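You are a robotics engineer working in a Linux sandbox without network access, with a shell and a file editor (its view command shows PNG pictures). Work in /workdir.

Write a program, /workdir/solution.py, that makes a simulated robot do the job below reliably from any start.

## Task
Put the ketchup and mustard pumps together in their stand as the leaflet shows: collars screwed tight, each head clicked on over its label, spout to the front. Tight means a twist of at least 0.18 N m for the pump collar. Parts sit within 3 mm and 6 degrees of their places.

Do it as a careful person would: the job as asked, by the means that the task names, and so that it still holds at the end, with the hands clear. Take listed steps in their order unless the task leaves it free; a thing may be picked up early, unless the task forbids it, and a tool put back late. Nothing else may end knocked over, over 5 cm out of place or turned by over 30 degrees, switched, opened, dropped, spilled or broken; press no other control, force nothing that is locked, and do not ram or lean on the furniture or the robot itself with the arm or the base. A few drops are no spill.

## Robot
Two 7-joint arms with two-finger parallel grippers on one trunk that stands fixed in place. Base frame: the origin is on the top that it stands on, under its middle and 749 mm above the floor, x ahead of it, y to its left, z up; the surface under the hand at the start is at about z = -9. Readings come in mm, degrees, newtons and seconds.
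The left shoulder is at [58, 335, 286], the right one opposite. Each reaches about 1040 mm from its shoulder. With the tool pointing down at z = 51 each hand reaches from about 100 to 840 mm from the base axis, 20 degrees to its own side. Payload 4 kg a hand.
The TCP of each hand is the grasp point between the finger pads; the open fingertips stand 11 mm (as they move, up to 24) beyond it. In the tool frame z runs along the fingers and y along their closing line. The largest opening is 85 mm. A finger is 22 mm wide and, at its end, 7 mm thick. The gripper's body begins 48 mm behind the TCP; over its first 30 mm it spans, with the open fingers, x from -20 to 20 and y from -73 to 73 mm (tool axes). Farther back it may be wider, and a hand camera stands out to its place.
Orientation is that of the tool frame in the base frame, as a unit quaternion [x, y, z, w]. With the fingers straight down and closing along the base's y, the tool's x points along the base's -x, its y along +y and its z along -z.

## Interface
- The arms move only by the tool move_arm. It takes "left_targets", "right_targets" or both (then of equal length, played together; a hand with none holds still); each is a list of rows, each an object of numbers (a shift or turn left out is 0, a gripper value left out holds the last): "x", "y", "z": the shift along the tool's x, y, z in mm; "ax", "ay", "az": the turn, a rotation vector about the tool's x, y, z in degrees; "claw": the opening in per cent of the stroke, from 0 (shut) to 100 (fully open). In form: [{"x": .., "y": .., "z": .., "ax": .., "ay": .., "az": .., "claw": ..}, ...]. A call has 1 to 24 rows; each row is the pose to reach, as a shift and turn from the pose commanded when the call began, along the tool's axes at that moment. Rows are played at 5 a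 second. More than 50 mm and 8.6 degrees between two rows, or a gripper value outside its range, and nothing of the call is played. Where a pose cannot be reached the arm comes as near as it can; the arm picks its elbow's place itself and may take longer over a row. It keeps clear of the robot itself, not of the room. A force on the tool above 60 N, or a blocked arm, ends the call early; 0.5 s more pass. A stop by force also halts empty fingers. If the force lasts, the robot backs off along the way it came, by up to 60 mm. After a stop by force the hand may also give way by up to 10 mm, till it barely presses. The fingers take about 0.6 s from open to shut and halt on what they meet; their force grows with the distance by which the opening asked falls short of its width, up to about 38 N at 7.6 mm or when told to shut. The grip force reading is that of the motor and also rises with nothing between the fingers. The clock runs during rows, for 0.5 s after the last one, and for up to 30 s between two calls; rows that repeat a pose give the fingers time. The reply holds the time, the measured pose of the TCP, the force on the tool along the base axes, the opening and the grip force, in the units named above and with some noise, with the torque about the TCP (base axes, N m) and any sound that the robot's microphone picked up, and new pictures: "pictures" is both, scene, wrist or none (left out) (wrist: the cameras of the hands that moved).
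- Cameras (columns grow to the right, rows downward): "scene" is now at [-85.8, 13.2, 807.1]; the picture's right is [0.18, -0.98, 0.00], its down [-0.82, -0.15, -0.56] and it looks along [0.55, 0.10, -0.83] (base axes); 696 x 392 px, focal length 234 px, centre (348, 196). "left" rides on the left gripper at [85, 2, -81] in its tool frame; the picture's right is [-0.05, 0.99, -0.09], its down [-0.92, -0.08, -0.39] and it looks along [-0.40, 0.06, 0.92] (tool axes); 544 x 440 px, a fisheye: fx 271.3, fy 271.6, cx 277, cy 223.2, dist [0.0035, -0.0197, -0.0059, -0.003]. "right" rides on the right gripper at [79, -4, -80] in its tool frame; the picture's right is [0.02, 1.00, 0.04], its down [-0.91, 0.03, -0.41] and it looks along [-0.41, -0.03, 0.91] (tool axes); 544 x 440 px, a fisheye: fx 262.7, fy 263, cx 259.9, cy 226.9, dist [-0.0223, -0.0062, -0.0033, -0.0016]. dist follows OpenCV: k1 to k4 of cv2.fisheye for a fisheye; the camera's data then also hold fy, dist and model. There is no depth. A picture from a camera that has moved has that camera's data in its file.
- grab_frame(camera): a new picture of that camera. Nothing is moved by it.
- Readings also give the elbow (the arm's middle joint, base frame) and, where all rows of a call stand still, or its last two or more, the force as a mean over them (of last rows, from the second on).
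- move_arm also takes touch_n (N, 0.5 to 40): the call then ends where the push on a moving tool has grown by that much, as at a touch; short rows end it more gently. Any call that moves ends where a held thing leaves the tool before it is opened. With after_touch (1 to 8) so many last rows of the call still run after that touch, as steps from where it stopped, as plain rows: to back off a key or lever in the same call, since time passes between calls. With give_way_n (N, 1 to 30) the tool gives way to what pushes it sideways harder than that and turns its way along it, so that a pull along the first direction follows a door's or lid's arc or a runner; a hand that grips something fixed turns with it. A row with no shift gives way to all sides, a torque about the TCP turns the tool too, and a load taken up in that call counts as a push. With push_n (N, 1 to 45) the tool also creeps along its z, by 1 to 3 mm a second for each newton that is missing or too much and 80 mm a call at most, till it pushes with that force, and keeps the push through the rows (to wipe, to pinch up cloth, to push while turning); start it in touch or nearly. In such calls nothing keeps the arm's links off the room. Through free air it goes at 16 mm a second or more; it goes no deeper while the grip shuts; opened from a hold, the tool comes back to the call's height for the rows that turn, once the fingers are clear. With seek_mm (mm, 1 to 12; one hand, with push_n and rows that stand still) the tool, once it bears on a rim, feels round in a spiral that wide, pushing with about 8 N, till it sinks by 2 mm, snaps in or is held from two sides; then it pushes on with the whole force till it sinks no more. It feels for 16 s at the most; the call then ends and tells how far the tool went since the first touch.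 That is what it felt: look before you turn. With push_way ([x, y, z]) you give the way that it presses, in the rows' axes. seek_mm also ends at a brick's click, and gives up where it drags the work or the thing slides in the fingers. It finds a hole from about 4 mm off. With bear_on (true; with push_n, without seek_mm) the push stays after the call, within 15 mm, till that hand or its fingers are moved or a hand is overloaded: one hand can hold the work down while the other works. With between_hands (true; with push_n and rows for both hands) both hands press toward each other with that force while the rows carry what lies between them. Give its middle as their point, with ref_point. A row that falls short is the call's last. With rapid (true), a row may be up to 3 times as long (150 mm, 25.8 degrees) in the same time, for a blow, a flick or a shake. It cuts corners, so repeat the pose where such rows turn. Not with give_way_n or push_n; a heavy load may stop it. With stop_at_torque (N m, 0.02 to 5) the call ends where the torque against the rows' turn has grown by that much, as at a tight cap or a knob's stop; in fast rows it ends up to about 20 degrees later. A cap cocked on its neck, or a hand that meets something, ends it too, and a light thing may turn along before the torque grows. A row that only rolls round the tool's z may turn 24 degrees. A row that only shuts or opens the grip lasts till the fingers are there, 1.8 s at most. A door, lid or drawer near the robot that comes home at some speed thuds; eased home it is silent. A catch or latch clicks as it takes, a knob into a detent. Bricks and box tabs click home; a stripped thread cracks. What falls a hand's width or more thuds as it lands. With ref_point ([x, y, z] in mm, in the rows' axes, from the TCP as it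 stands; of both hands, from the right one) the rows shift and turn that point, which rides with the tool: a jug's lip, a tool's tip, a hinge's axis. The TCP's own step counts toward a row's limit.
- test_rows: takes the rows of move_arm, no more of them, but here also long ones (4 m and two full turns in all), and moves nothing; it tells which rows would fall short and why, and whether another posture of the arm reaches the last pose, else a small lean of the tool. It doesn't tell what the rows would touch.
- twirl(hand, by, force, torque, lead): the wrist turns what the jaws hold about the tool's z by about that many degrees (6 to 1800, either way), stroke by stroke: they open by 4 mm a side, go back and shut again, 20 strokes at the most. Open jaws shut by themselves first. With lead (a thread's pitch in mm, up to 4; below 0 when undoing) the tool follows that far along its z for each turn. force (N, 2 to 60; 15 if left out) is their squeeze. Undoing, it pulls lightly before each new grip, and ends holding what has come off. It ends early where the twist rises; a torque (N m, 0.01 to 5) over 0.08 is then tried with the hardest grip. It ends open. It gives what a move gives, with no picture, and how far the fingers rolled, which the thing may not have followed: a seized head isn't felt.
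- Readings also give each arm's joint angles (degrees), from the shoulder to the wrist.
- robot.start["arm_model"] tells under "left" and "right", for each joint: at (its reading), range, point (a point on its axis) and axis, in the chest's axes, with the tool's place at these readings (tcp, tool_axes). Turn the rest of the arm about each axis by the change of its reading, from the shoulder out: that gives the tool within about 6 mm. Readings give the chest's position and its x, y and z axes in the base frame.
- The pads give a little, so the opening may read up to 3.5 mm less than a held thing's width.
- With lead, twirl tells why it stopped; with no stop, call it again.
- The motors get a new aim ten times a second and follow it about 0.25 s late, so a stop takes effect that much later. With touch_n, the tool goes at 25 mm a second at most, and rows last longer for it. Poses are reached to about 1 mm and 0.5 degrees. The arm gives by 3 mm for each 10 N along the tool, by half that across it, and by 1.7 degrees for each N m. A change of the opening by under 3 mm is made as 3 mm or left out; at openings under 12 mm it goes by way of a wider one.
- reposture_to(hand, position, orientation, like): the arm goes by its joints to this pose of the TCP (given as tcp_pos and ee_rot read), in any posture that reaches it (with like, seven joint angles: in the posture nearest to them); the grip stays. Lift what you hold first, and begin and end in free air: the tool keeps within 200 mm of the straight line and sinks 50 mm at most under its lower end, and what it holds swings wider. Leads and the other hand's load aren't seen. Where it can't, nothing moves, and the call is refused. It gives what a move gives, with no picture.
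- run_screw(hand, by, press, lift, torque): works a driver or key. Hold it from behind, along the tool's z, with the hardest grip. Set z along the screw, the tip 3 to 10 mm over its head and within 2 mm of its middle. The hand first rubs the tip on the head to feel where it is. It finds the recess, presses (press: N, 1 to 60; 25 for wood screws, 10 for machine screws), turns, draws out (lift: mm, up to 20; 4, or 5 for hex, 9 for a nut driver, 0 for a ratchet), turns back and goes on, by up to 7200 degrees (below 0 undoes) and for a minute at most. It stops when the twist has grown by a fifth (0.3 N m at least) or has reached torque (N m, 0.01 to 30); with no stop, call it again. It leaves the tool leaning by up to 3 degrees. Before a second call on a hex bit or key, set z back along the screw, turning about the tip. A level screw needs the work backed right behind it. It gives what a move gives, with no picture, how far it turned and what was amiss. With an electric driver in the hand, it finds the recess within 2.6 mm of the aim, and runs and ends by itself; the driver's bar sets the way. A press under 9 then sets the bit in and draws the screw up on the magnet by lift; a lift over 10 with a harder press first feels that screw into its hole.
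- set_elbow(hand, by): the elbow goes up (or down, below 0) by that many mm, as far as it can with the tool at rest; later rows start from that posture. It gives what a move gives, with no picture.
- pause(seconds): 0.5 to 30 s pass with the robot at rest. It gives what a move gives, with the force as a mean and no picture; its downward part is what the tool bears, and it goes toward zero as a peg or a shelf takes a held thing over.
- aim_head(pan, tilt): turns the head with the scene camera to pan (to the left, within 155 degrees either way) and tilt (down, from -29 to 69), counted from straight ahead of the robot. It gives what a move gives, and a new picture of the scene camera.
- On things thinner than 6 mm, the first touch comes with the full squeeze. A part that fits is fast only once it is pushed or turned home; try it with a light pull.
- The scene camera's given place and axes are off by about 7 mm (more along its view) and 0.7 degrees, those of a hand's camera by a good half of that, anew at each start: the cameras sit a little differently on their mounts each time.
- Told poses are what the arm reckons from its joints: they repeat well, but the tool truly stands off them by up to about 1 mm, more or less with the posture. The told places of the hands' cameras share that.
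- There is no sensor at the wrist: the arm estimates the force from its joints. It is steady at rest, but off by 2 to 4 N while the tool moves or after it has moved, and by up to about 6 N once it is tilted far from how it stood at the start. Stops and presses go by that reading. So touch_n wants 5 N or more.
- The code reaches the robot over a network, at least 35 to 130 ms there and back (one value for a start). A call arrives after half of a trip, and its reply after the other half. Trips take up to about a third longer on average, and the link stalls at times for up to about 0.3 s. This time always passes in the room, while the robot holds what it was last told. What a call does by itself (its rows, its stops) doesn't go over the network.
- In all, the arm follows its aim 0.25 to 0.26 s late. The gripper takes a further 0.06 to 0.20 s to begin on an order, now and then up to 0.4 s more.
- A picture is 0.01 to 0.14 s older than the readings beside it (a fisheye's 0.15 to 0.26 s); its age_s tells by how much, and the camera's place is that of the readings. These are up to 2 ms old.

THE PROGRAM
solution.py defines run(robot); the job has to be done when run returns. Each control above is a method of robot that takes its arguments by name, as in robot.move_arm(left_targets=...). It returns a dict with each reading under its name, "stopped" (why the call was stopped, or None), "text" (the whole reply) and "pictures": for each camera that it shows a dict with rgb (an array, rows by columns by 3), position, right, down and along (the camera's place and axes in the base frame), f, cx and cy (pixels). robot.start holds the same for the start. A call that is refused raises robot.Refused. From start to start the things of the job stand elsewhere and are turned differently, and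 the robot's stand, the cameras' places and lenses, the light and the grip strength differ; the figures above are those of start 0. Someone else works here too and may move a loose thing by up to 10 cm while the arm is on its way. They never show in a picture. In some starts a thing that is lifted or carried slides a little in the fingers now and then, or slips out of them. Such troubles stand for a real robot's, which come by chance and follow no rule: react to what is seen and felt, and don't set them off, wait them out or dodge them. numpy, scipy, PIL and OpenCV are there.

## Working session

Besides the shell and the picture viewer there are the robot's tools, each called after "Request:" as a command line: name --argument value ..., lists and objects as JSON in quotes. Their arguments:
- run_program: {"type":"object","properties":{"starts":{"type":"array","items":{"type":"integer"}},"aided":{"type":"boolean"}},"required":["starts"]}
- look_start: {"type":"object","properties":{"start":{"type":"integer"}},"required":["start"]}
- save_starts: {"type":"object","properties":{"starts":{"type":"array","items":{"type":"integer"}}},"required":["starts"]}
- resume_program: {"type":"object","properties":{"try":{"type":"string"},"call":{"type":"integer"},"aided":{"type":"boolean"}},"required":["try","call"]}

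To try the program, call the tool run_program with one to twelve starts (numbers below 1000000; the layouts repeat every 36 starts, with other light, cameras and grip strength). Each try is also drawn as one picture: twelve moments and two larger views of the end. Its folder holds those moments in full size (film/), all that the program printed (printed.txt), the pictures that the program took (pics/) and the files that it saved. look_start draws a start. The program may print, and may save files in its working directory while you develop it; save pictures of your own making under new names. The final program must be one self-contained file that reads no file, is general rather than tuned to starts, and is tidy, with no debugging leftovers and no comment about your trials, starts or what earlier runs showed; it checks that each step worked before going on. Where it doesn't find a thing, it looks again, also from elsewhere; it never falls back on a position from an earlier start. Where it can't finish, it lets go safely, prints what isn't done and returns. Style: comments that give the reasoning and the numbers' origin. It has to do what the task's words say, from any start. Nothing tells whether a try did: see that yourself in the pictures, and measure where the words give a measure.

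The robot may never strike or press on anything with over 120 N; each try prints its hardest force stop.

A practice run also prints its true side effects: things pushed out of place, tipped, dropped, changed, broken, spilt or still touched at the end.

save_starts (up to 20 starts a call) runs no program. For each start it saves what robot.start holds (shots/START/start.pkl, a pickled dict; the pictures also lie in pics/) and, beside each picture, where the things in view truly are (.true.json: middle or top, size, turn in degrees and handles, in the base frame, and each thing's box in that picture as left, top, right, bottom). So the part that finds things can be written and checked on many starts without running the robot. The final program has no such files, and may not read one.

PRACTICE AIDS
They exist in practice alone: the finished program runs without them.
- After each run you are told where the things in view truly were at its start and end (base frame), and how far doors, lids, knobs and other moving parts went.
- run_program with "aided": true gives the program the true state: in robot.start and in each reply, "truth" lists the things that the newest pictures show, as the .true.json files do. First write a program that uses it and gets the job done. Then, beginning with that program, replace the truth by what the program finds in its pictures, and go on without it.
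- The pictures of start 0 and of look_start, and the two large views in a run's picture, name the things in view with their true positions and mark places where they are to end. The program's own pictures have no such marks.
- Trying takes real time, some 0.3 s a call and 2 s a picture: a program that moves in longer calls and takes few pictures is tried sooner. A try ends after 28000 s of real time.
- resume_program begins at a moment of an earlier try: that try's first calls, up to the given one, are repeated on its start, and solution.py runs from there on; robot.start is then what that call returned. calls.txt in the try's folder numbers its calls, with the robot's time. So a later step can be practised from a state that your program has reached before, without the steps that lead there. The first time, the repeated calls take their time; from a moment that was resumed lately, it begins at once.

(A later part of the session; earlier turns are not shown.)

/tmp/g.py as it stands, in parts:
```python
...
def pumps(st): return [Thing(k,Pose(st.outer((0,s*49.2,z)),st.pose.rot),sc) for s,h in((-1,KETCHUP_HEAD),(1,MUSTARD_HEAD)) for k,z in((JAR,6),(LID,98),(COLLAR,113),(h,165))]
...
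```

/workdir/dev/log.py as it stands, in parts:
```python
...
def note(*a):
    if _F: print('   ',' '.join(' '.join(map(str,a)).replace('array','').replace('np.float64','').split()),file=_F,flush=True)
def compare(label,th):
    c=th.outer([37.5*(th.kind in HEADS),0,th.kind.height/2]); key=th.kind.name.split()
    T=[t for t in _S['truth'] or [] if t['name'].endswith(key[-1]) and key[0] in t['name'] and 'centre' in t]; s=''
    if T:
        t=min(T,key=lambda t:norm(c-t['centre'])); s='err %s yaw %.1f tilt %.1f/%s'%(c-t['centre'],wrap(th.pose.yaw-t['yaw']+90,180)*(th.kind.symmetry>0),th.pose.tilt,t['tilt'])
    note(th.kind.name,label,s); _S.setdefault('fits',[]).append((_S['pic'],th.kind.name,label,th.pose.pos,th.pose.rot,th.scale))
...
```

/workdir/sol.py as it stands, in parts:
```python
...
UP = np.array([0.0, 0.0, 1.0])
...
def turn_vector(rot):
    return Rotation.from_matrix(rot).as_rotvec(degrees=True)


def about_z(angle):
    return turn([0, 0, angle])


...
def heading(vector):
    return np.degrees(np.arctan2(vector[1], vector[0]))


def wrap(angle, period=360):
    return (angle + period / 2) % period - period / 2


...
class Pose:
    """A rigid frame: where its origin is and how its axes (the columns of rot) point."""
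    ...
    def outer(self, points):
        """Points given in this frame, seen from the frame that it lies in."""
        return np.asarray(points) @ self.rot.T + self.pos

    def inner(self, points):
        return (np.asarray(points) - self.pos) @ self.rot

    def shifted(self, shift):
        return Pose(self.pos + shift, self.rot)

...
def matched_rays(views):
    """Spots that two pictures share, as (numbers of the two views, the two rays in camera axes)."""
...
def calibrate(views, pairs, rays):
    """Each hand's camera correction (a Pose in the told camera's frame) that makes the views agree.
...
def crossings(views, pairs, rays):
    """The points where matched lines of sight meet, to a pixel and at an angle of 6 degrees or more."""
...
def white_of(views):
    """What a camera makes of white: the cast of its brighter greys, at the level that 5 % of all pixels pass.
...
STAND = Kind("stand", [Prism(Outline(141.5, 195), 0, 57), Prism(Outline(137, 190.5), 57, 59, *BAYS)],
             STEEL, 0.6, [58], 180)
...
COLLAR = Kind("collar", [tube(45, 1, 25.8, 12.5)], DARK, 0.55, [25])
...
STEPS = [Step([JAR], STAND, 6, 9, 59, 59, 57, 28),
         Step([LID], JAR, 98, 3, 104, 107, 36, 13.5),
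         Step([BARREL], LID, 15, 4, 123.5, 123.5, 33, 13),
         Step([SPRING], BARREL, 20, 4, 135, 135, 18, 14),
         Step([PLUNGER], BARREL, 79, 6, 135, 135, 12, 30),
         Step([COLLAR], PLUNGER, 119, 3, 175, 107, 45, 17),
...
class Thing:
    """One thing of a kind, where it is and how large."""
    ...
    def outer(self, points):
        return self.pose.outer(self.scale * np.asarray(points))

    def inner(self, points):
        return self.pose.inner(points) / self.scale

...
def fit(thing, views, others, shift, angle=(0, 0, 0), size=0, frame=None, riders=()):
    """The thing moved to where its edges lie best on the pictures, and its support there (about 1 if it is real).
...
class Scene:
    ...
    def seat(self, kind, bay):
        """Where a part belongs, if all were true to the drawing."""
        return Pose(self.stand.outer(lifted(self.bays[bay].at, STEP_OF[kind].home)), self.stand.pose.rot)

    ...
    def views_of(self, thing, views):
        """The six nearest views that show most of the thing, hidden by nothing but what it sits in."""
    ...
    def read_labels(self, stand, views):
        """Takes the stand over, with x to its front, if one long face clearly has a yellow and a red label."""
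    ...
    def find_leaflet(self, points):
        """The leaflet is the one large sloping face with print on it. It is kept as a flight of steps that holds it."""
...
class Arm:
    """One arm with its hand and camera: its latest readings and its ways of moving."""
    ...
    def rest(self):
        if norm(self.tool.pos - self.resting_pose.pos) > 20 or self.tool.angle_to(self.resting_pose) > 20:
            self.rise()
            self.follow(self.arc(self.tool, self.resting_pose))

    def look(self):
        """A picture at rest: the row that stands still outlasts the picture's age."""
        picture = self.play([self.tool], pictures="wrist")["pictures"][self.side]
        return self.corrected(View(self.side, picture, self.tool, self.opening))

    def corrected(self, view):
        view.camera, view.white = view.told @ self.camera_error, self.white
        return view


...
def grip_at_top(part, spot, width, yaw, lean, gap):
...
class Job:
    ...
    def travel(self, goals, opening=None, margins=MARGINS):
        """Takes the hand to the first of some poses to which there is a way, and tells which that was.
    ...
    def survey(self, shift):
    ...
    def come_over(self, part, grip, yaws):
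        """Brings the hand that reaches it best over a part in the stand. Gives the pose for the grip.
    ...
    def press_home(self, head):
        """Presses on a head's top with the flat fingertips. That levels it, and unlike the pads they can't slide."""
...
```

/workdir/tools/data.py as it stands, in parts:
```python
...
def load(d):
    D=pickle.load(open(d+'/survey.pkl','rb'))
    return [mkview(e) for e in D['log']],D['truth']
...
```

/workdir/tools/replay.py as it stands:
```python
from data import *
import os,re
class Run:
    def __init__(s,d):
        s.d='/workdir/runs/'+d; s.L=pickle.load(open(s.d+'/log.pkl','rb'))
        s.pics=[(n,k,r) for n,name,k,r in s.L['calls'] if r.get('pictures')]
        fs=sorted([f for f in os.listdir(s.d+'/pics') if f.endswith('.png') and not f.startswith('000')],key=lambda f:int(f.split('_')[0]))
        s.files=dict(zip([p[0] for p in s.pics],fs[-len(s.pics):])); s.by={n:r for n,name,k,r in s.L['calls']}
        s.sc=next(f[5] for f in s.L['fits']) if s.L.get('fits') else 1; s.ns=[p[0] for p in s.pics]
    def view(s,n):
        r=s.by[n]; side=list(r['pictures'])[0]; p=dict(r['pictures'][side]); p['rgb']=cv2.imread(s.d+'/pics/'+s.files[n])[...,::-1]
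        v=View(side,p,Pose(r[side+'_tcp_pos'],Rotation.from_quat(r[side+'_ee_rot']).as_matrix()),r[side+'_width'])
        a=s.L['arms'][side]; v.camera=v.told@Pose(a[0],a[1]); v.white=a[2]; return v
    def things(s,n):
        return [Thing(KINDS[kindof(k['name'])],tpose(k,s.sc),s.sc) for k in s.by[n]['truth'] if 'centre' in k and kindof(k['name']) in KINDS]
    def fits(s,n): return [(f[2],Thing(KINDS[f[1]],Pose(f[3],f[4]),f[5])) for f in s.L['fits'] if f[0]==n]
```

```bash
cd /workdir && cat > tools/rounds.py <<'EOF'
# rounds.py RUNNO.. : for each straightening round the seen and the true state
import sys,glob,pickle,numpy as np,re
from scipy.spatial.transform import Rotation
np.set_printoptions(precision=1,suppress=True,linewidth=200)
for no in sys.argv[1:]:
  for d in sorted(glob.glob(f'/workdir/runs/{no}_*')):
    L=pickle.load(open(d+'/log.pkl','rb')); by={n:r for n,_,_,r in L['calls']}; n=0; out=[]
    for l in open(d+'/log.txt'):
        if l[0].isdigit(): n=int(l.split()[0])
        elif 'ASKEW' in l or 'CENTRED' in l:
            r=by[n]; side=list(r['pictures'])[0]; T=[k for k in r['truth'] if 'centre' in k]
            s=next(k for k in T if 'stand' in k['name']); sc=max(s['size'])/196
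            u=np.array([np.cos(np.radians(s['yaw'])),np.sin(np.radians(s['yaw']))]); f=np.array([u[1],-u[0]])
            sg=np.sign((np.array(r[side+'_tcp_pos'])-s['centre'])[:2]@u); x=Rotation.from_quat(r[side+'_ee_rot']).as_matrix()[:2,0]
            o=''
            for k in T:
                p=np.array(k['centre'],float)-s['centre']; nm=k['name'].split()[-1]
                if abs(p[:2]@f)<60 and 30<sg*(p[:2]@u)<70 and nm in('head','lid','plunger'):
                    o+=' %s(%.1f %.1f t%d)'%(nm[0],p[:2]@f-37.5*sc*(nm=='head'),p[:2]@u-sg*49.2*sc,k['tilt'])
            print(d.split('/')[-1][-9:],side[0],'%+d'%sg,'yaw %4.0f'%np.degrees(np.arctan2(x@u,x@f)),l.strip(),o)
EOF
python3 tools/rounds.py 049 045 | head -90
```

```text
start1033 l +1 yaw    1 ASKEW [[1.7, 0.9], [39.7, 1.6]]  l(-0.8 1.1 t0) p(0.2 1.1 t1) h(1.2 1.4 t1)
start1033 l +1 yaw    0 CENTRED [[0.6, -0.3], [38.6, -0.3]]  l(-1.7 -1.0 t0) p(-1.7 0.0 t1) h(-0.8 0.4 t2)
start1033 l -1 yaw    0 ASKEW [[3.1, 0.6], [41.1, 0.2]]  l(1.7 2.0 t0) p(1.7 2.0 t1) h(2.6 1.3 t1)
start1033 l -1 yaw    0 ASKEW [[3.2, 0.2], [41.2, -0.0]]  l(1.7 2.0 t0) p(1.7 2.0 t2) h(2.6 1.3 t2)
start1033 l -1 yaw    1 CENTRED [[0.8, -1.1], [38.8, -0.9]]  l(-1.3 -0.1 t0) p(-0.3 -0.1 t2) h(0.7 0.3 t2)
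start1092 r +1 yaw   -1 ASKEW [[1.9, 0.5], [39.9, 0.8]]  l(1.6 -0.0 t0) p(1.6 -0.0 t1) h(2.2 0.0 t1)
start1092 r +1 yaw   -1 ASKEW [[1.9, -0.3], [39.9, -0.2]]  l(0.9 -0.7 t0) p(1.6 -0.0 t1) h(1.5 -0.7 t2)
start1092 r +1 yaw   -0 CENTRED [[0.1, -0.2], [38.1, 0.3]]  l(-0.6 -0.7 t0) p(0.2 0.0 t1) h(0.1 -0.7 t2)
start1092 r -1 yaw   -0 ASKEW [[2.5, -1.5], [40.5, -1.4]]  l(0.6 0.7 t0) p(1.2 -0.0 t1) h(1.9 -0.0 t1)
start1092 r -1 yaw   -1 ASKEW [[1.7, -1.1], [39.7, -1.6]]  l(-0.9 0.7 t0) p(0.6 0.7 t1) h(1.2 -0.7 t2)
start1092 r -1 yaw   -0 CENTRED [[0.9, -0.7], [38.9, -0.9]]  l(-1.6 1.4 t0) p(-0.9 0.7 t1) h(0.5 0.0 t3)
start2497 l +1 yaw   -0 ASKEW [[2.4, -0.4], [40.4, 0.4]]  l(1.8 -1.2 t0) p(2.8 -1.2 t1) h(2.3 -0.9 t1)
start2497 l +1 yaw   -0 CENTRED [[0.6, -0.6], [38.6, -0.7]]  l(-0.2 -1.2 t0) p(0.8 -1.2 t1) h(0.3 -1.9 t1)
start2497 l -1 yaw   -1 ASKEW [[3.0, 0.2], [41.0, -0.4]]  l(0.2 1.2 t0) p(1.2 1.2 t2) h(2.7 0.5 t2)
start2497 l -1 yaw   -0 ASKEW [[2.0, 0.5], [40.0, 1.1]]  l(-0.8 1.2 t0) p(0.2 1.2 t2) h(1.7 1.5 t2)
start2497 l -1 yaw   -1 CENTRED [[0.5, -1.1], [38.5, -1.4]]  l(-1.9 0.2 t0) p(-0.9 0.2 t2) h(0.6 -0.5 t3)
start3301 l +1 yaw    0 ASKEW [[2.3, 1.8], [40.2, 2.0]]  l(0.2 1.1 t0) p(1.2 2.1 t1) h(1.1 2.4 t1)
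start3301 l +1 yaw    0 ASKEW [[1.8, 0.9], [39.8, 1.1]]  l(-0.8 1.1 t0) p(0.2 1.1 t2) h(1.2 1.4 t2)
start3301 l +1 yaw   -0 CENTRED [[1.3, 0.5], [39.2, 0.1]]  l(-1.7 0.0 t0) p(-0.7 0.1 t2) h(0.2 0.4 t2)
start3301 l -1 yaw    0 ASKEW [[2.5, -0.2], [40.5, -0.7]]  l(0.7 0.9 t0) p(1.7 1.0 t1) h(1.7 0.3 t1)
start3301 l -1 yaw    0 CENTRED [[1.1, -0.8], [39.1, -0.9]]  l(-0.3 0.9 t0) p(-0.3 0.9 t2) h(0.7 0.3 t2)
start3519 l +1 yaw   -0 ASKEW [[1.9, 0.3], [39.9, 0.4]]  l(1.6 0.5 t0) p(1.6 0.5 t1) h(2.6 0.2 t1)
start3519 l +1 yaw   -0 ASKEW [[1.6, 0.7], [39.6, 0.6]]  l(0.6 0.5 t0) p(0.6 0.5 t1) h(1.5 1.1 t1)
start3519 l +1 yaw   -0 CENTRED [[1.3, 0.8], [39.3, 0.7]]  l(0.5 1.5 t0) p(0.5 1.5 t1) h(1.5 1.1 t2)
start3519 l -1 yaw    1 ASKEW [[2.1, -1.0], [40.1, -0.4]]  l(0.4 0.6 t0) p(1.4 0.7 t1) h(2.3 1.3 t1)
start3519 l -1 yaw   -0 ASKEW [[1.9, -0.2], [39.9, -0.4]]  l(0.4 0.6 t0) p(0.4 0.6 t1) h(1.3 1.3 t2)
start3519 l -1 yaw   -0 CENTRED [[0.8, -0.6], [38.8, -0.5]]  l(-0.6 0.5 t0) p(-0.6 0.5 t1) h(0.3 1.2 t2)
start4033 l +1 yaw   -0 CENTRED [[1.4, 0.1], [39.4, 0.1]]  l(0.6 -0.4 t0) p(2.0 -0.4 t1) h(2.8 -0.4 t1)
start4033 l -1 yaw   -1 ASKEW [[2.2, -0.0], [40.2, -0.3]]  l(0.9 0.5 t0) h(2.4 -0.3 t1)
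start4033 l -1 yaw   -0 CENTRED [[1.4, 0.2], [39.4, 0.1]]  l(0.1 1.2 t0) h(1.7 0.4 t1)
start3015 l +1 yaw    0 ASKEW [[1.7, -0.7], [39.7, 0.1]]  l(0.6 0.5 t0) p(1.6 0.5 t1) h(2.6 0.2 t1)
start3015 l +1 yaw   -0 CENTRED [[1.8, 0.1], [39.8, -0.0]]  l(0.6 0.5 t0) p(0.6 0.5 t2) h(1.6 0.1 t2)
start3015 l -1 yaw   -0 ASKEW [[2.2, 0.5], [40.2, -0.0]]  l(0.3 1.6 t0) p(1.3 1.7 t1) h(2.3 1.3 t1)
start3015 l -1 yaw   -0 ASKEW [[1.9, 0.4], [39.9, 0.2]]  l(0.3 1.6 t0) p(1.3 1.7 t1) h(1.3 1.3 t1)
start3015 l -1 yaw   -0 CENTRED [[0.9, -0.3], [38.9, -0.5]]  l(-0.6 0.5 t0) p(0.4 0.6 t1) h(1.4 0.3 t2)
start3301 l +1 yaw    1 ASKEW [[2.5, 1.6], [40.5, 1.9]]  l(1.2 1.1 t0) p(1.2 2.1 t1) h(2.1 2.5 t1)
start3301 l +1 yaw    0 CENTRED [[0.3, -0.3], [38.3, -0.3]]  l(-1.7 -1.0 t0) p(-0.7 -0.9 t1) h(-0.8 -0.6 t1)
start3301 l -1 yaw   -1 ASKEW [[3.2, 0.6], [41.2, -0.6]]  l(1.7 2.0 t0) p(2.7 2.0 t1) h(2.7 0.3 t1)
start3301 l -1 yaw    0 ASKEW [[2.2, 0.6], [40.2, 0.6]]  l(0.7 1.9 t0) p(1.7 2.0 t1) h(1.6 2.3 t2)
start3301 l -1 yaw    0 CENTRED [[1.2, 0.5], [39.2, 0.5]]  l(-0.3 0.9 t0) p(0.7 1.9 t1) h(1.6 2.3 t2)
start3408 r +1 yaw   -1 ASKEW [[2.1, 0.4], [40.1, 0.1]]  l(-0.1 -0.0 t0) p(0.6 0.7 t2) h(1.1 -0.2 t1)
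start3408 r +1 yaw   -0 CENTRED [[1.0, 1.0], [39.0, 0.9]]  l(-0.9 0.6 t0) p(-0.9 0.6 t2) h(0.3 0.5 t2)
start3408 r -1 yaw   -0 ASKEW [[1.7, -1.1], [39.7, -1.4]]  l(-0.6 -0.7 t0) p(0.1 0.0 t1) h(0.6 -0.9 t1)
start3408 r -1 yaw    0 CENTRED [[0.5, 0.4], [38.5, 0.8]]  l(-1.4 1.3 t0) p(-1.4 1.3 t1) h(-1.0 1.8 t2)
start3519 l +1 yaw   -0 ASKEW [[2.2, -0.0], [40.2, 0.8]]  l(1.6 0.5 t0) p(2.6 0.6 t1) h(2.5 1.2 t1)
start3519 l +1 yaw   -0 ASKEW [[2.3, -0.2], [40.3, -0.1]]  l(1.6 0.5 t0) p(1.6 -0.5 t1) h(2.6 0.2 t1)
start3519 l +1 yaw   -0 CENTRED [[1.5, 0.0], [39.5, 0.2]]  l(0.6 0.5 t0) p(0.6 0.5 t1) h(1.6 0.1 t1)
start3519 l -1 yaw   -3 ASKEW [[2.3, -1.1], [40.3, -2.2]]  l(0.4 0.6 t0) p(1.4 0.7 t1) h(2.4 -0.7 t1)
start3519 l -1 yaw    0 ASKEW [[2.0, -1.0], [40.0, -0.8]]  l(0.4 0.6 t0) p(0.4 0.6 t2) h(2.4 0.3 t2)
start3519 l -1 yaw    0 CENTRED [[1.0, 0.2], [39.0, 0.1]]  l(-0.7 1.5 t0) p(-0.7 1.5 t2) h(0.3 1.2 t2)
start3622 r +1 yaw   -1 ASKEW [[3.6, 0.8], [41.6, 0.9]]  p(1.5 -0.4 t2) l(0.8 0.2 t0) h(2.8 0.2 t2)
start3622 r +1 yaw   -0 ASKEW [[1.8, -0.1], [39.8, 0.1]]  p(-0.5 -1.3 t2) l(-1.3 -0.6 t0) h(0.7 -0.7 t3)
start3622 r +1 yaw   -1 CENTRED [[1.8, -0.2], [39.8, -0.3]]  p(-0.5 -1.3 t2) l(-1.9 -1.4 t0) h(0.7 -0.7 t3)
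start3622 r -1 yaw   -0 ASKEW [[3.3, -1.8], [41.3, -1.9]]  l(1.4 -0.8 t0) p(1.4 -0.8 t1) h(2.0 -0.9 t1)
start3622 r -1 yaw   -0 CENTRED [[1.0, 0.1], [39.0, -0.2]]  l(-1.6 1.8 t0) p(-0.9 1.2 t1) h(-0.3 1.0 t1)
start3733 l +1 yaw    0 ASKEW [[2.9, -0.0], [40.9, 0.2]]  l(1.3 0.1 t0) p(2.3 0.2 t1) h(2.2 0.5 t1)
start3733 l +1 yaw    0 CENTRED [[0.2, 0.8], [38.2, 0.6]]  l(-1.8 1.0 t0) p(-0.8 1.1 t1) h(0.2 1.4 t1)
start3733 l -1 yaw    1 ASKEW [[2.1, -0.5], [40.1, 0.3]]  l(1.7 1.0 t0) p(1.7 1.0 t1) h(2.6 2.3 t1)
start3733 l -1 yaw    0 CENTRED [[-0.1, -1.1], [37.9, -1.1]]  l(-1.3 0.9 t0) p(-0.3 0.9 t2) h(0.7 0.3 t2)
```

```bash
cd /workdir && for d in runs/050_start* runs/046_start4033; do echo $d $(grep -n push_n $d/calls.txt | tail -1 | cut -c1-90) last $(tail -1 $d/calls.txt | cut -c1-20); done; tail -5 runs/050_start6207/calls.txt | cut -c1-200; cat tools/build.sh; cat tools/data.py | head -60
```

```text
runs/050_start5762 last 733 1053.7 s move_ar
runs/050_start5874 last 1176 1758.2 s move_a
runs/050_start5985 last 737 1058.9 s move_ar
runs/050_start6096 last 760 1087.2 s move_ar
runs/050_start6207 last 956 1345.2 s move_ar
runs/050_start6318 last 775 1107.3 s move_ar
runs/050_start6429 last 742 1102.6 s move_ar
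runs/050_start6541 last 749 1036.5 s move_ar
runs/050_start6652 last 720 1048.8 s move_ar
runs/050_start6762 last 741 1094.1 s move_ar
runs/050_start6871 last 701 1114.3 s move_ar
runs/050_start6982 last 768 1109.4 s move_ar
runs/046_start4033 last 760 1105.3 s move_ar
952 1338.0 s move_arm
953 1338.1 s test_rows
954 1341.7 s move_arm
955 1341.8 s test_rows
956 1345.2 s move_arm
#!/bin/bash
# build.sh [dev file ...]   (no args or 'final': final build without DEBUG lines)
cd /workdir; python3 - "$@" <<'P'
import glob,sys
t='\n\n'.join(open(f).read().strip('\n')+'\n' for f in sorted(glob.glob('src/*.py')))
open('sol.py','w').write(t+'\ndef note(*a): pass\ndef compare(*a): pass\n')
if sys.argv[1:]==['final']: open('solution.py','w').write(''.join(l for l in t.splitlines(True) if not l.rstrip().endswith('# DEBUG')))
elif sys.argv[1:]: open('solution.py','w').write(t+''.join('\n\n'+open(f).read() for f in sys.argv[1:]))
P
python3 -c "import sol,solution"
import sys,pickle,glob,time; sys.path.insert(0,'/workdir')
import sol; from sol import *
np.set_printoptions(suppress=True,precision=2,linewidth=200)
def mkview(e): return View(e['side'],e['pic'],Pose(e['pos'],e['rot']),e['w'])
def load(d):
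    D=pickle.load(open(d+'/survey.pkl','rb'))
    return [mkview(e) for e in D['log']],D['truth']
def save(ims,cols,f='/workdir/m.png'):
    h=max(i.shape[0] for i in ims); w=max(i.shape[1] for i in ims)
    W=np.zeros((h*((len(ims)+cols-1)//cols),w*cols,3),np.uint8)
    for k,i in enumerate(ims):
        if i.ndim==2: i=np.dstack([i]*3)
        W[k//cols*h:k//cols*h+i.shape[0],k%cols*w:k%cols*w+i.shape[1]]=np.clip(i,0,255)
    cv2.imwrite(f,W[...,::-1])
def kindof(n):
    for k in ('jar','lid','barrel','spring','plunger','collar','stand','leaflet','tray'):
        if n.endswith(k): return k
    return 'ketchup head' if 'ketchup' in n else 'mustard head'
def loadc(d,close=False):
    import os
    D=pickle.load(open(d+'/survey.pkl','rb'))
    C=pickle.load(open('/workdir/calibs.pkl','rb'))
    v=[mkview(e) for e in D['log']]
    if d not in C:
        C[d]={s:(p.pos,p.rot) for s,p in calibrate(v,*matched_rays(v)).items()}; pickle.dump(C,open('/workdir/calibs.pkl','wb'))
    if close: v+=[mkview(e) for e in D.get('close',[]) if 'other' not in e]
    for w in v: w.camera=w.told@Pose(*C[d][w.side])
    t=D['truth']
    S={'jar':(57,118,98),'stand':(196,143,59),'tray':(216,275,29),'barrel':(33,33,120)}
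    a=np.array([(k['size'],S[kindof(k['name'])]) for k in t if kindof(k['name']) in S]); sc=(a[:,0]*a[:,1]).sum()/(a[:,1]**2).sum()
    return v,t,sc
def tpose(k,sc):
    kd=kindof(k['name']); R=about_z(k['yaw']-90)
    H=dict(jar=98,lid=26,barrel=120,spring=59,plunger=96,collar=26,stand=59,tray=29).get(kd,28)
    if 'head' in kd:
        R=R@about_y(k['tilt']); return Pose(np.array(k['centre'])-R@[37.5*sc,0,14*sc],R)
    return Pose(np.array(k['centre'])-[0,0,H*sc/2],R)
KINDS={k.name:k for k in (STAND,JAR,LID,BARREL,SPRING,PLUNGER,COLLAR,MUSTARD_HEAD,KETCHUP_HEAD)}
def world(d,close=False):
    v,t,sc=loadc(d,close)
    for s in('left','right'):
        W=[w for w in v if w.side==s]; g=white_of([w for w in W if w.tool.pos[2]>280])
        for w in W: w.white=g
    return v,[Thing(KINDS[kindof(k['name'])],tpose(k,sc),sc) for k in t if kindof(k['name']) in KINDS],t
def overlay(th,w,others=(),size=300,R=None,extra=()):
    p=w.pixels(th.edges(w.camera.pos,others)[0]); q=w.pixels(th.outer(th.kind.skin)); c=(q.min(0)+q.max(0))/2; R=R or int((q.max(0)-q.min(0)).max()/2+10)
    k=size/(2*R); im=cv2.warpAffine(w.rgb,np.array([[k,0,size/2-k*c[0]],[0,k,size/2-k*c[1]]]),(size,size),flags=cv2.INTER_CUBIC)
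    if th.kind.tone is DARK: im=(255*(im/255)**.6).astype(np.uint8)
    for x in p: cv2.circle(im,tuple(np.rint((x-c)*k+size/2).astype(int)),1,(0,255,0),-1)
    for e in extra:
        for x in w.pixels(e.edges(w.camera.pos,[o for o in [th,*others] if o is not e and o.kind is not e.kind])[0]): cv2.circle(im,tuple(np.rint((x-c)*k+size/2).astype(int)),1,(255,0,255),-1)
    return im
def seeing(th,v,n=6):
    V=[w for w in v if w.shows(w.pixels(th.outer(th.kind.skin[::5]))).mean()>.7]
    return sorted(V,key=lambda w:norm(w.camera.pos-th.middle))[:n]
```

```bash
cd /workdir && cp -r src src_050b && cat > dev/twoview.py <<'EOF'
def _scene_from_truth(self,robot):
    seen=[]; read=Arm._read
    def keep(a,reply):
        seen.extend(reply.get('truth') or []); return read(a,reply)
    Arm._read=keep; scene=self.scene
    for arm in self.arms: arm.rest()
    views=self.survey(0); matches=matched_rays(views); errors=calibrate(views,*matches)
    for arm in self.arms:
        own=[v for v in views if v.side==arm.side]; arm.camera_error,arm.white=errors[arm.side],white_of(own)
        for v in own: arm.corrected(v)
    T=[t for t in seen if 'centre' in t]; s=[t for t in T if 'stand' in t['name']][-1]; sc=max(s['size'])/196
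    st=Thing(STAND,Pose(np.array(s['centre'])-29.5*sc*UP,about_z(s['yaw']-90)),sc)
    st=fit(st,scene.views_of(st,views),[],(1,1,1),(0,0,1),0.5)[0]
    assert scene.read_labels(st,views); scene.find_leaflet(crossings(views,*matches))
    for bay in HEADS:
        for step in STEPS:
            k=bay if step.kinds is HEADS else step.kinds[0]; p=Thing(k,scene.seat(k,bay),scene.stand.scale)
            if k is COLLAR: p.pose=p.pose.shifted(-6*sc*UP)
            scene.pumps[bay].append(p); self.fast.append(p)
        self.clicked[bay]=True
def _round_views(self,bay):
    head=self.scene.pumps[bay][-1]; grip=grip_at_top(head,(0,0),35,0,0,7)
    self.come_over(head,grip,(0,180)); arm=self.arm
    for yaw in sorted(range(0,360,45),key=lambda y:wrap(y+head.pose.yaw-heading(head.pose.pos-arm.shoulder))):
        try: self.travel([(Pose(head.pose.pos,about_z(head.pose.yaw+yaw))@grip.tool).shifted(70*UP)],grip.opening)
        except Trouble: continue
        arm.look(); note('ROUND',bay.name,yaw); compare('round',head); compare('round',self.scene.stand)
def _run(robot):
    job=Job(robot); _scene_from_truth(job,robot)
    for bay in HEADS: _round_views(job,bay)
    for bay in HEADS: job.press_home(job.scene.pumps[bay][-1])
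    for bay in HEADS: _round_views(job,bay)
    job.arm.rest()
EOF
tools/build.sh dev/log.py dev/twoview.py
```

```text
(no output)
```

Request:
resume_program --try "050_start6207" --call 956 --aided true

```text
start 6207: the program ran to its end; ended at 1632 s after 232 calls; force stops 0; side effects: none; picture: runs/054_start6207/film.png
truly, at the start (base frame, mm): sauce jar middle [655.0, -334.0, 50.0], turned -38.0 degrees; pump lid middle [596.0, -249.0, 14.0], turned -32.0 degrees; pump barrel middle [819.0, -319.0, 57.0], turned -54.0 degrees; pump plunger middle [670.0, -234.0, 49.0], turned 159.0 degrees; sauce jar middle [213.0, 191.0, 50.0], turned -61.0 degrees; pump lid middle [291.0, 137.0, 14.0], turned 119.0 degrees; pump barrel middle [433.0, 182.0, 57.0], turned -153.0 degrees; pump spring middle [474.0, 140.0, 27.0], turned 79.0 degrees; pump plunger middle [308.0, 219.0, 49.0], turned -133.0 degrees; pump collar middle [725.0, -203.0, 14.0], turned -157.0 degrees; ketchup pump head middle [758.0, -256.0, 19.0], turned 135.0 degrees; pump collar middle [376.0, 260.0, 14.0], turned -41.0 degrees; mustard pump head middle [245.0, 307.0, 13.0], turned 56.0 degrees; sauce pump leaflet middle [418.0, -431.0, 123.0], turned 120.0 degrees; sauce pump stand middle [434.0, -73.0, 27.0], turned 135.0 degrees; mustard pump tray middle [293.0, 211.0, 12.0], turned 138.0 degrees
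truly, at the end (base frame, mm): sauce jar middle [469.0, -107.0, 53.0], turned -45.0 degrees; pump lid middle [470.0, -107.0, 107.0], turned -45.0 degrees; pump plunger middle [470.0, -106.0, 123.0], turned 179.0 degrees; sauce jar middle [400.0, -39.0, 53.0], turned -45.0 degrees; pump lid middle [399.0, -39.0, 107.0], turned 135.0 degrees; pump plunger middle [399.0, -38.0, 123.0], turned -148.0 degrees; pump collar middle [470.0, -107.0, 122.0], turned -100.0 degrees; ketchup pump head middle [496.0, -79.0, 174.0], turned 136.0 degrees; pump collar middle [399.0, -39.0, 122.0], turned -161.0 degrees; mustard pump head middle [425.0, -11.0, 174.0], turned 136.0 degrees; sauce pump leaflet middle [418.0, -431.0, 123.0], turned 120.0 degrees
```

Request:
resume_program --try "046_start4033" --call 760 --aided true

```text
start 4033: the program ran to its end; ended at 1372 s after 222 calls; force stops 0; side effects: none; picture: runs/055_start4033/film.png
truly, at the start (base frame, mm): sauce jar middle [733.0, -331.0, 50.0], turned 132.0 degrees; pump lid middle [650.0, -268.0, 14.0], turned 122.0 degrees; pump barrel middle [680.0, -12.0, 57.0], turned -133.0 degrees; pump spring middle [656.0, -53.0, 27.0], turned 55.0 degrees; pump plunger middle [739.0, -209.0, 49.0], turned 75.0 degrees; sauce jar middle [215.0, 214.0, 50.0], turned -38.0 degrees; pump lid middle [303.0, 144.0, 14.0], turned -32.0 degrees; pump barrel middle [464.0, 171.0, 57.0], turned 101.0 degrees; pump spring middle [380.0, 105.0, 27.0], turned 44.0 degrees; pump plunger middle [297.0, 255.0, 49.0], turned -20.0 degrees; pump collar middle [757.0, -154.0, 14.0], turned 111.0 degrees; ketchup pump head middle [811.0, -223.0, 19.0], turned 148.0 degrees; pump collar middle [377.0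, 280.0, 14.0], turned -11.0 degrees; mustard pump head middle [287.0, 322.0, 19.0], turned 139.0 degrees; mustard pump tray middle [295.0, 227.0, 11.0], turned 139.0 degrees; sauce pump stand middle [457.0, -41.0, 27.0], turned 134.0 degrees
truly, at the end (base frame, mm): sauce jar middle [493.0, -76.0, 53.0], turned 135.0 degrees; pump lid middle [493.0, -76.0, 109.0], turned 135.0 degrees; pump plunger middle [493.0, -76.0, 126.0], turned 89.0 degrees; sauce jar middle [424.0, -4.0, 53.0], turned -46.0 degrees; pump lid middle [425.0, -4.0, 109.0], turned -46.0 degrees; pump plunger middle [425.0, -4.0, 126.0], turned -35.0 degrees; pump collar middle [493.0, -76.0, 125.0], turned 166.0 degrees; ketchup pump head middle [522.0, -49.0, 178.0], turned 134.0 degrees; pump collar middle [425.0, -4.0, 125.0], turned -71.0 degrees; mustard pump head middle [453.0, 23.0, 178.0], turned 134.0 degrees; sauce pump leaflet middle [461.0, -387.0, 120.0], turned 122.0 degrees
```

Request:
resume_program --try "050_start6096" --call 760 --aided true

```text
start 6096: the program ran to its end; ended at 1351 s after 225 calls; force stops 0; side effects: none; picture: runs/056_start6096/film.png
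truly, at the start (base frame, mm): sauce jar middle [660.0, -321.0, 46.0], turned -34.0 degrees; pump lid middle [471.0, -186.0, 5.0], turned 135.0 degrees; pump barrel middle [539.0, -113.0, 53.0], turned 121.0 degrees; pump spring middle [641.0, -5.0, 22.0], turned -69.0 degrees; pump plunger middle [679.0, -186.0, 45.0], turned -110.0 degrees; sauce jar middle [165.0, 158.0, 46.0], turned 124.0 degrees; pump lid middle [260.0, 121.0, 9.0], turned 135.0 degrees; pump barrel middle [377.0, 170.0, 53.0], turned 169.0 degrees; pump spring middle [367.0, 258.0, 26.0], turned 117.0 degrees; pump plunger middle [260.0, 227.0, 45.0], turned -107.0 degrees; pump collar middle [717.0, -141.0, 9.0], turned -139.0 degrees; ketchup pump head middle [767.0, -224.0, 14.0], turned 142.0 degrees; pump collar middle [314.0, 280.0, 9.0], turned -102.0 degrees; mustard pump head middle [216.0, 285.0, 14.0], turned 149.0 degrees; sauce pump leaflet middle [424.0, -486.0, 117.0], turned 129.0 degrees; mustard pump tray middle [240.0, 193.0, 7.0], turned 149.0 degrees
truly, at the end (base frame, mm): sauce jar middle [372.0, -2.0, 49.0], turned -44.0 degrees; pump lid middle [442.0, -71.0, 105.0], turned 136.0 degrees; pump plunger middle [442.0, -70.0, 122.0], turned -97.0 degrees; sauce jar middle [442.0, -71.0, 49.0], turned 136.0 degrees; pump lid middle [372.0, -2.0, 105.0], turned 136.0 degrees; pump plunger middle [372.0, -1.0, 122.0], turned -120.0 degrees; pump collar middle [372.0, -2.0, 120.0], turned 124.0 degrees; ketchup pump head middle [469.0, -43.0, 174.0], turned 135.0 degrees; pump collar middle [442.0, -71.0, 120.0], turned 76.0 degrees; mustard pump head middle [399.0, 27.0, 174.0], turned 136.0 degrees; sauce pump leaflet middle [424.0, -486.0, 117.0], turned 129.0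 degrees
```

Request:
resume_program --try "050_start6541" --call 749 --aided true

```text
start 6541: the program ran to its end; ended at 1308 s after 232 calls; force stops 0; side effects: none; picture: runs/057_start6541/film.png
truly, at the start (base frame, mm): sauce jar middle [471.0, -167.0, 53.0], turned -67.0 degrees; pump lid middle [416.0, -45.0, 17.0], turned 113.0 degrees; pump barrel middle [454.0, 45.0, 60.0], turned 30.0 degrees; pump spring middle [374.0, -188.0, 30.0], turned 25.0 degrees; pump plunger middle [517.0, -71.0, 52.0], turned 36.0 degrees; sauce jar middle [457.0, 579.0, 53.0], turned 75.0 degrees; pump lid middle [454.0, 495.0, 17.0], turned 77.0 degrees; pump barrel middle [641.0, 357.0, 60.0], turned -163.0 degrees; pump spring middle [366.0, 575.0, 30.0], turned 88.0 degrees; pump plunger middle [554.0, 506.0, 52.0], turned -178.0 degrees; pump collar middle [606.0, -61.0, 17.0], turned 111.0 degrees; ketchup pump head middle [596.0, -123.0, 22.0], turned 113.0 degrees; pump collar middle [569.0, 355.0, 13.0], turned -65.0 degrees; mustard pump head middle [589.0, 570.0, 22.0], turned 82.0 degrees; sauce pump leaflet middle [197.0, -28.0, 128.0], turned 80.0 degrees; ketchup pump tray middle [508.0, -86.0, 14.0], turned 113.0 degrees
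truly, at the end (base frame, mm): sauce jar middle [464.0, 138.0, 56.0], turned -91.0 degrees; pump lid middle [464.0, 138.0, 112.0], turned 89.0 degrees; pump plunger middle [464.0, 138.0, 129.0], turned 69.0 degrees; sauce jar middle [467.0, 237.0, 56.0], turned 89.0 degrees; pump lid middle [467.0, 237.0, 112.0], turned 89.0 degrees; pump collar middle [467.0, 237.0, 128.0], turned -76.0 degrees; ketchup pump head middle [503.0, 137.0, 181.0], turned 89.0 degrees; pump collar middle [464.0, 138.0, 128.0], turned -8.0 degrees; mustard pump head middle [506.0, 236.0, 181.0], turned 89.0 degrees; mustard pump tray middle [514.0, 512.0, 14.0], turned 83.0 degrees
```

```bash
cd /workdir && cat > tools/twoview.py <<'EOF'
from replay import *
import sys
np.set_printoptions(precision=1,suppress=True,linewidth=220)
def rounds(d):
    n=0; G=[]; last=None
    for l in open('/workdir/runs/'+d+'/log.txt'):
        if l[0].isdigit(): n=int(l.split()[0])
        elif 'ROUND' in l:
            w=l.split()
            if w[1]!=last: G.append({}); last=w[1]
            G[-1][int(w[3])]=n
    return G
def rel(st,h,bay):
    c=st.pose.inner(h.outer([37.5,0,13.75]))-np.array([37.5,bay*49.2,178.75])*st.scale; R=st.pose.rot.T@h.pose.rot
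    return np.r_[c,turn_vector(R)]
if __name__=='__main__':
 for d in sys.argv[1:]:
  r=Run(d)
  for g in rounds(d):
    n=list(g.values())[0]; F=dict((t.kind is STAND,t) for l,t in r.fits(n)); st,h=F[True],F[False]; bay=np.sign(st.inner(h.pose.pos)[1])
    T={}
    for m in g.values():
        for t in r.things(m): T[t.kind,tuple((t.middle/5).round())]=t
    T=list(T.values()); ts=next(t for t in T if t.kind is STAND); th=next(t for t in T if t.kind is h.kind)
    V={y:r.view(m) for y,m in g.items()}; print(d,h.kind.name,V[list(V)[0]].side,'TRUE',rel(ts,th,bay))
    for y in V:
        for dy in (90,):
            if (y+dy)%360 in V and y%90==0:
                vs=[V[y],V[(y+dy)%360]]
                s2,sp=fit(st,vs,[t for t in T if t is not ts],(1.2,1.2,0),(0,0,.7))
                h2,hp=fit(h,vs,[],(1.2,1.2,1.5),(1,3,1.5)); h3,hq=fit(h,vs,[],(1.2,1.2,0),(0,0,1.5))
                print('   %3d+%d'%(y,dy),'free',rel(s2,h2,bay),'%.2f'%hp,'level',rel(s2,h3,bay)[[0,1,5]],'%.2f'%hq,'stand %.2f'%sp)
EOF
cd tools; for d in $(cd ../runs; ls -d 05[4-7]_*); do python3 twoview.py $d > /tmp/tv_$d.txt & done; wait; cat /tmp/tv_05[4-7]*
```

```text
054_start6207 mustard head right TRUE [-0.7  2.  -0.4 -0.   2.   1. ]
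   270+90 free [0.3 1.2 0.4 0.5 3.1 0.8] 0.97 level [0.1 1.3 0.4] 0.84 stand 0.93
     0+90 free [ 0.1  1.2 -1.2 -0.2  5.   0.8] 0.94 level [0.2 1.2 1.3] 0.80 stand 0.95
054_start6207 ketchup head right TRUE [-0.7  0.8 -3.4  0.   8.   0. ]
   180+90 free [-0.3  0.2 -3.3 -0.2  8.8  0.4] 0.92 level [ 0.8  0.4 -0.9] 0.67 stand 1.01
   270+90 free [-0.2 -0.3 -2.1  0.5  8.   0.1] 0.90 level [-0.7 -0.3  0.1] 0.67 stand 0.91
     0+90 free [-0.3 -0.3 -4.1  0.3  9.9  0.4] 0.89 level [-0.4 -0.3  0.5] 0.66 stand 0.93
    90+90 free [ 0.1  0.3 -2.9  0.2  7.5  1.1] 0.94 level [1.1 1.6 4.6] 0.73 stand 1.04
054_start6207 mustard head right TRUE [ 0.8  2.   0.6 -0.   1.   1. ]
   270+90 free [1.4 1.  1.  0.7 2.6 0.8] 0.99 level [1.2 1.  0.5] 0.90 stand 0.91
     0+90 free [ 1.3  1.1 -0.5  0.4  4.2  0.8] 0.95 level [1.4 1.1 1.2] 0.86 stand 0.93
054_start6207 ketchup head right TRUE [ 2.9  0.1  0.6 -0.   1.   1. ]
   180+90 free [ 2.8  0.2 -0.5 -0.1  3.9  1.1] 0.93 level [ 3.3 -0.   0.1] 0.84 stand 1.03
   270+90 free [ 3.1 -0.2  0.6  0.1  1.7  0.4] 0.93 level [ 3.  -0.1  0.1] 0.88 stand 0.87
     0+90 free [ 3.3 -0.4  0.  -0.5  2.5  0.5] 0.94 level [ 3.4 -0.3  1. ] 0.87 stand 0.89
    90+90 free [ 3.4  0.1  0.7 -0.2  1.7  0.9] 0.95 level [3.7 0.1 1.2] 0.93 stand 1.08
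055_start4033 mustard head right TRUE [ 2.9 -1.7 -0.4 -0.   1.   0. ]
   270+90 free [ 2.8 -1.1  0.2  0.4  2.8 -0.2] 0.93 level [ 2.5 -1.  -0.8] 0.80 stand 0.86
     0+90 free [ 2.8 -0.9 -0.  -0.7  2.9 -0. ] 0.87 level [ 2.5 -0.8 -0. ] 0.78 stand 0.94
055_start4033 ketchup head right TRUE [ 2.5 -0.4 -0.4  0.   2.  -0. ]
   270+90 free [ 1.8  0.  -0.8 -0.   4.7 -0.2] 0.84 level [ 1.7  0.  -1. ] 0.69 stand 0.79
     0+90 free [ 2.  -0.6 -0.7 -0.1  3.6  0. ] 0.85 level [ 1.1 -0.5  0.3] 0.71 stand 0.84
055_start4033 mustard head right TRUE [ 2.9 -0.3 -0.4 -0.   1.   0. ]
   270+90 free [ 3.5 -0.9  0.7  0.6  2.8 -0.2] 0.92 level [ 3.3 -0.9 -0.6] 0.83 stand 0.86
     0+90 free [ 3.3 -0.9 -0.7 -0.5  3.3 -0. ] 0.88 level [ 3.4 -0.9  0.1] 0.79 stand 0.95
055_start4033 ketchup head right TRUE [ 2.5 -0.4 -0.4  0.   2.  -0. ]
   270+90 free [ 3.1 -0.8  0.1  0.4  3.5 -0.2] 0.85 level [ 2.7 -0.8 -0.7] 0.74 stand 0.79
     0+90 free [ 2.9 -0.7 -1.1  0.6  3.9  0.1] 0.87 level [ 3.  -0.7  0.5] 0.73 stand 0.84
056_start6096 mustard head right TRUE [ 1.8 -0.3 -0.5 -0.   2.   0. ]
   270+90 free [1.  0.7 0.1 0.3 2.6 0.1] 1.02 level [ 0.8  0.6 -0.2] 0.94 stand 1.00
     0+90 free [ 1.1  0.4 -1.9  1.5  5.1  0.4] 1.04 level [1.4 0.2 0.5] 0.81 stand 1.06
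056_start6096 ketchup head right TRUE [ 0.   0.4  0.5  0.   1.  -1. ]
   270+90 free [-0.1  1.2 -0.3  1.1  2.1 -0.9] 0.91 level [-0.2  1.1 -1.2] 0.86 stand 0.91
     0+90 free [-0.1  0.7 -2.   1.9  3.4 -0.5] 0.94 level [ 0.1  0.6 -0.4] 0.81 stand 0.93
056_start6096 mustard head right TRUE [ 2.5  0.4  0.5 -0.   2.   0. ]
   270+90 free [ 2.   0.6 -0.2  0.5  2.5  0.2] 1.04 level [2.  0.5 0. ] 0.95 stand 1.01
     0+90 free [ 2.   0.4 -1.9  1.3  5.5  0.5] 1.01 level [2.4 0.2 0.5] 0.85 stand 1.05
056_start6096 ketchup head right TRUE [ 0.8  1.1  0.5  0.   1.  -1. ]
   270+90 free [ 0.7  1.5  0.2  1.2  2.3 -0.5] 0.94 level [ 0.4  1.4 -0.7] 0.89 stand 0.93
     0+90 free [ 0.6  1.1 -1.3  1.9  2.9 -0.2] 0.92 level [ 0.8  1.1 -0. ] 0.83 stand 0.95
057_start6541 mustard head left TRUE [ 0.3  0.5 -0.5  0.   2.  -0. ]
   270+90 free [ 1.6  0.8 -3.3  0.4  3.8  0.2] 0.81 level [2.  0.8 0.1] 0.69 stand 0.84
     0+90 free [ 1.2  0.6 -2.9  0.   3.7  0.2] 0.81 level [ 1.6  0.5 -0. ] 0.71 stand 0.89
057_start6541 ketchup head left TRUE [ 0.7  1.2 -1.5 -0.   2.   1. ]
   180+90 free [ 0.8  1.4 -3.6  0.2  3.7  0.1] 0.82 level [ 1.  -0.5 -2.4] 0.73 stand 0.75
   270+90 free [ 1.8  1.2 -3.4  0.7  4.5  0.3] 0.83 level [2.3 1.1 0.4] 0.71 stand 0.72
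     0+90 free [ 2.   1.8 -3.1 -0.1  3.8  0.5] 0.84 level [2.5 1.6 0.1] 0.71 stand 0.83
    90+90 free [ 1.1  2.1 -2.9 -0.7  3.2  0.8] 0.85 level [1.3 3.6 2.6] 0.75 stand 0.86
057_start6541 mustard head left TRUE [ 1.3  0.6 -0.5 -0.   1.   1. ]
   270+90 free [ 2.3  1.  -2.3  0.6  2.4  0.7] 0.83 level [2.7 0.9 0.8] 0.70 stand 0.84
     0+90 free [ 2.   0.8 -2.4 -0.1  2.4  0.8] 0.83 level [2.5 0.8 0.6] 0.71 stand 0.87
057_start6541 ketchup head left TRUE [ 1.7  1.2 -0.5 -0.   1.   1. ]
   180+90 free [ 1.6  1.3 -1.9  0.3  1.9  0.5] 0.82 level [ 1.6  0.9 -0.2] 0.79 stand 0.77
   270+90 free [ 2.4  1.5 -2.1  0.8  2.8  0.7] 0.83 level [2.5 1.3 0.1] 0.76 stand 0.73
     0+90 free [ 2.6  2.3 -1.9 -0.3  2.3  0.8] 0.85 level [2.6 2.5 1.3] 0.75 stand 0.78
    90+90 free [ 1.5  2.4 -2.4 -0.8  1.9  1. ] 0.85 level [1.5 3.2 1.9] 0.77 stand 0.88
```

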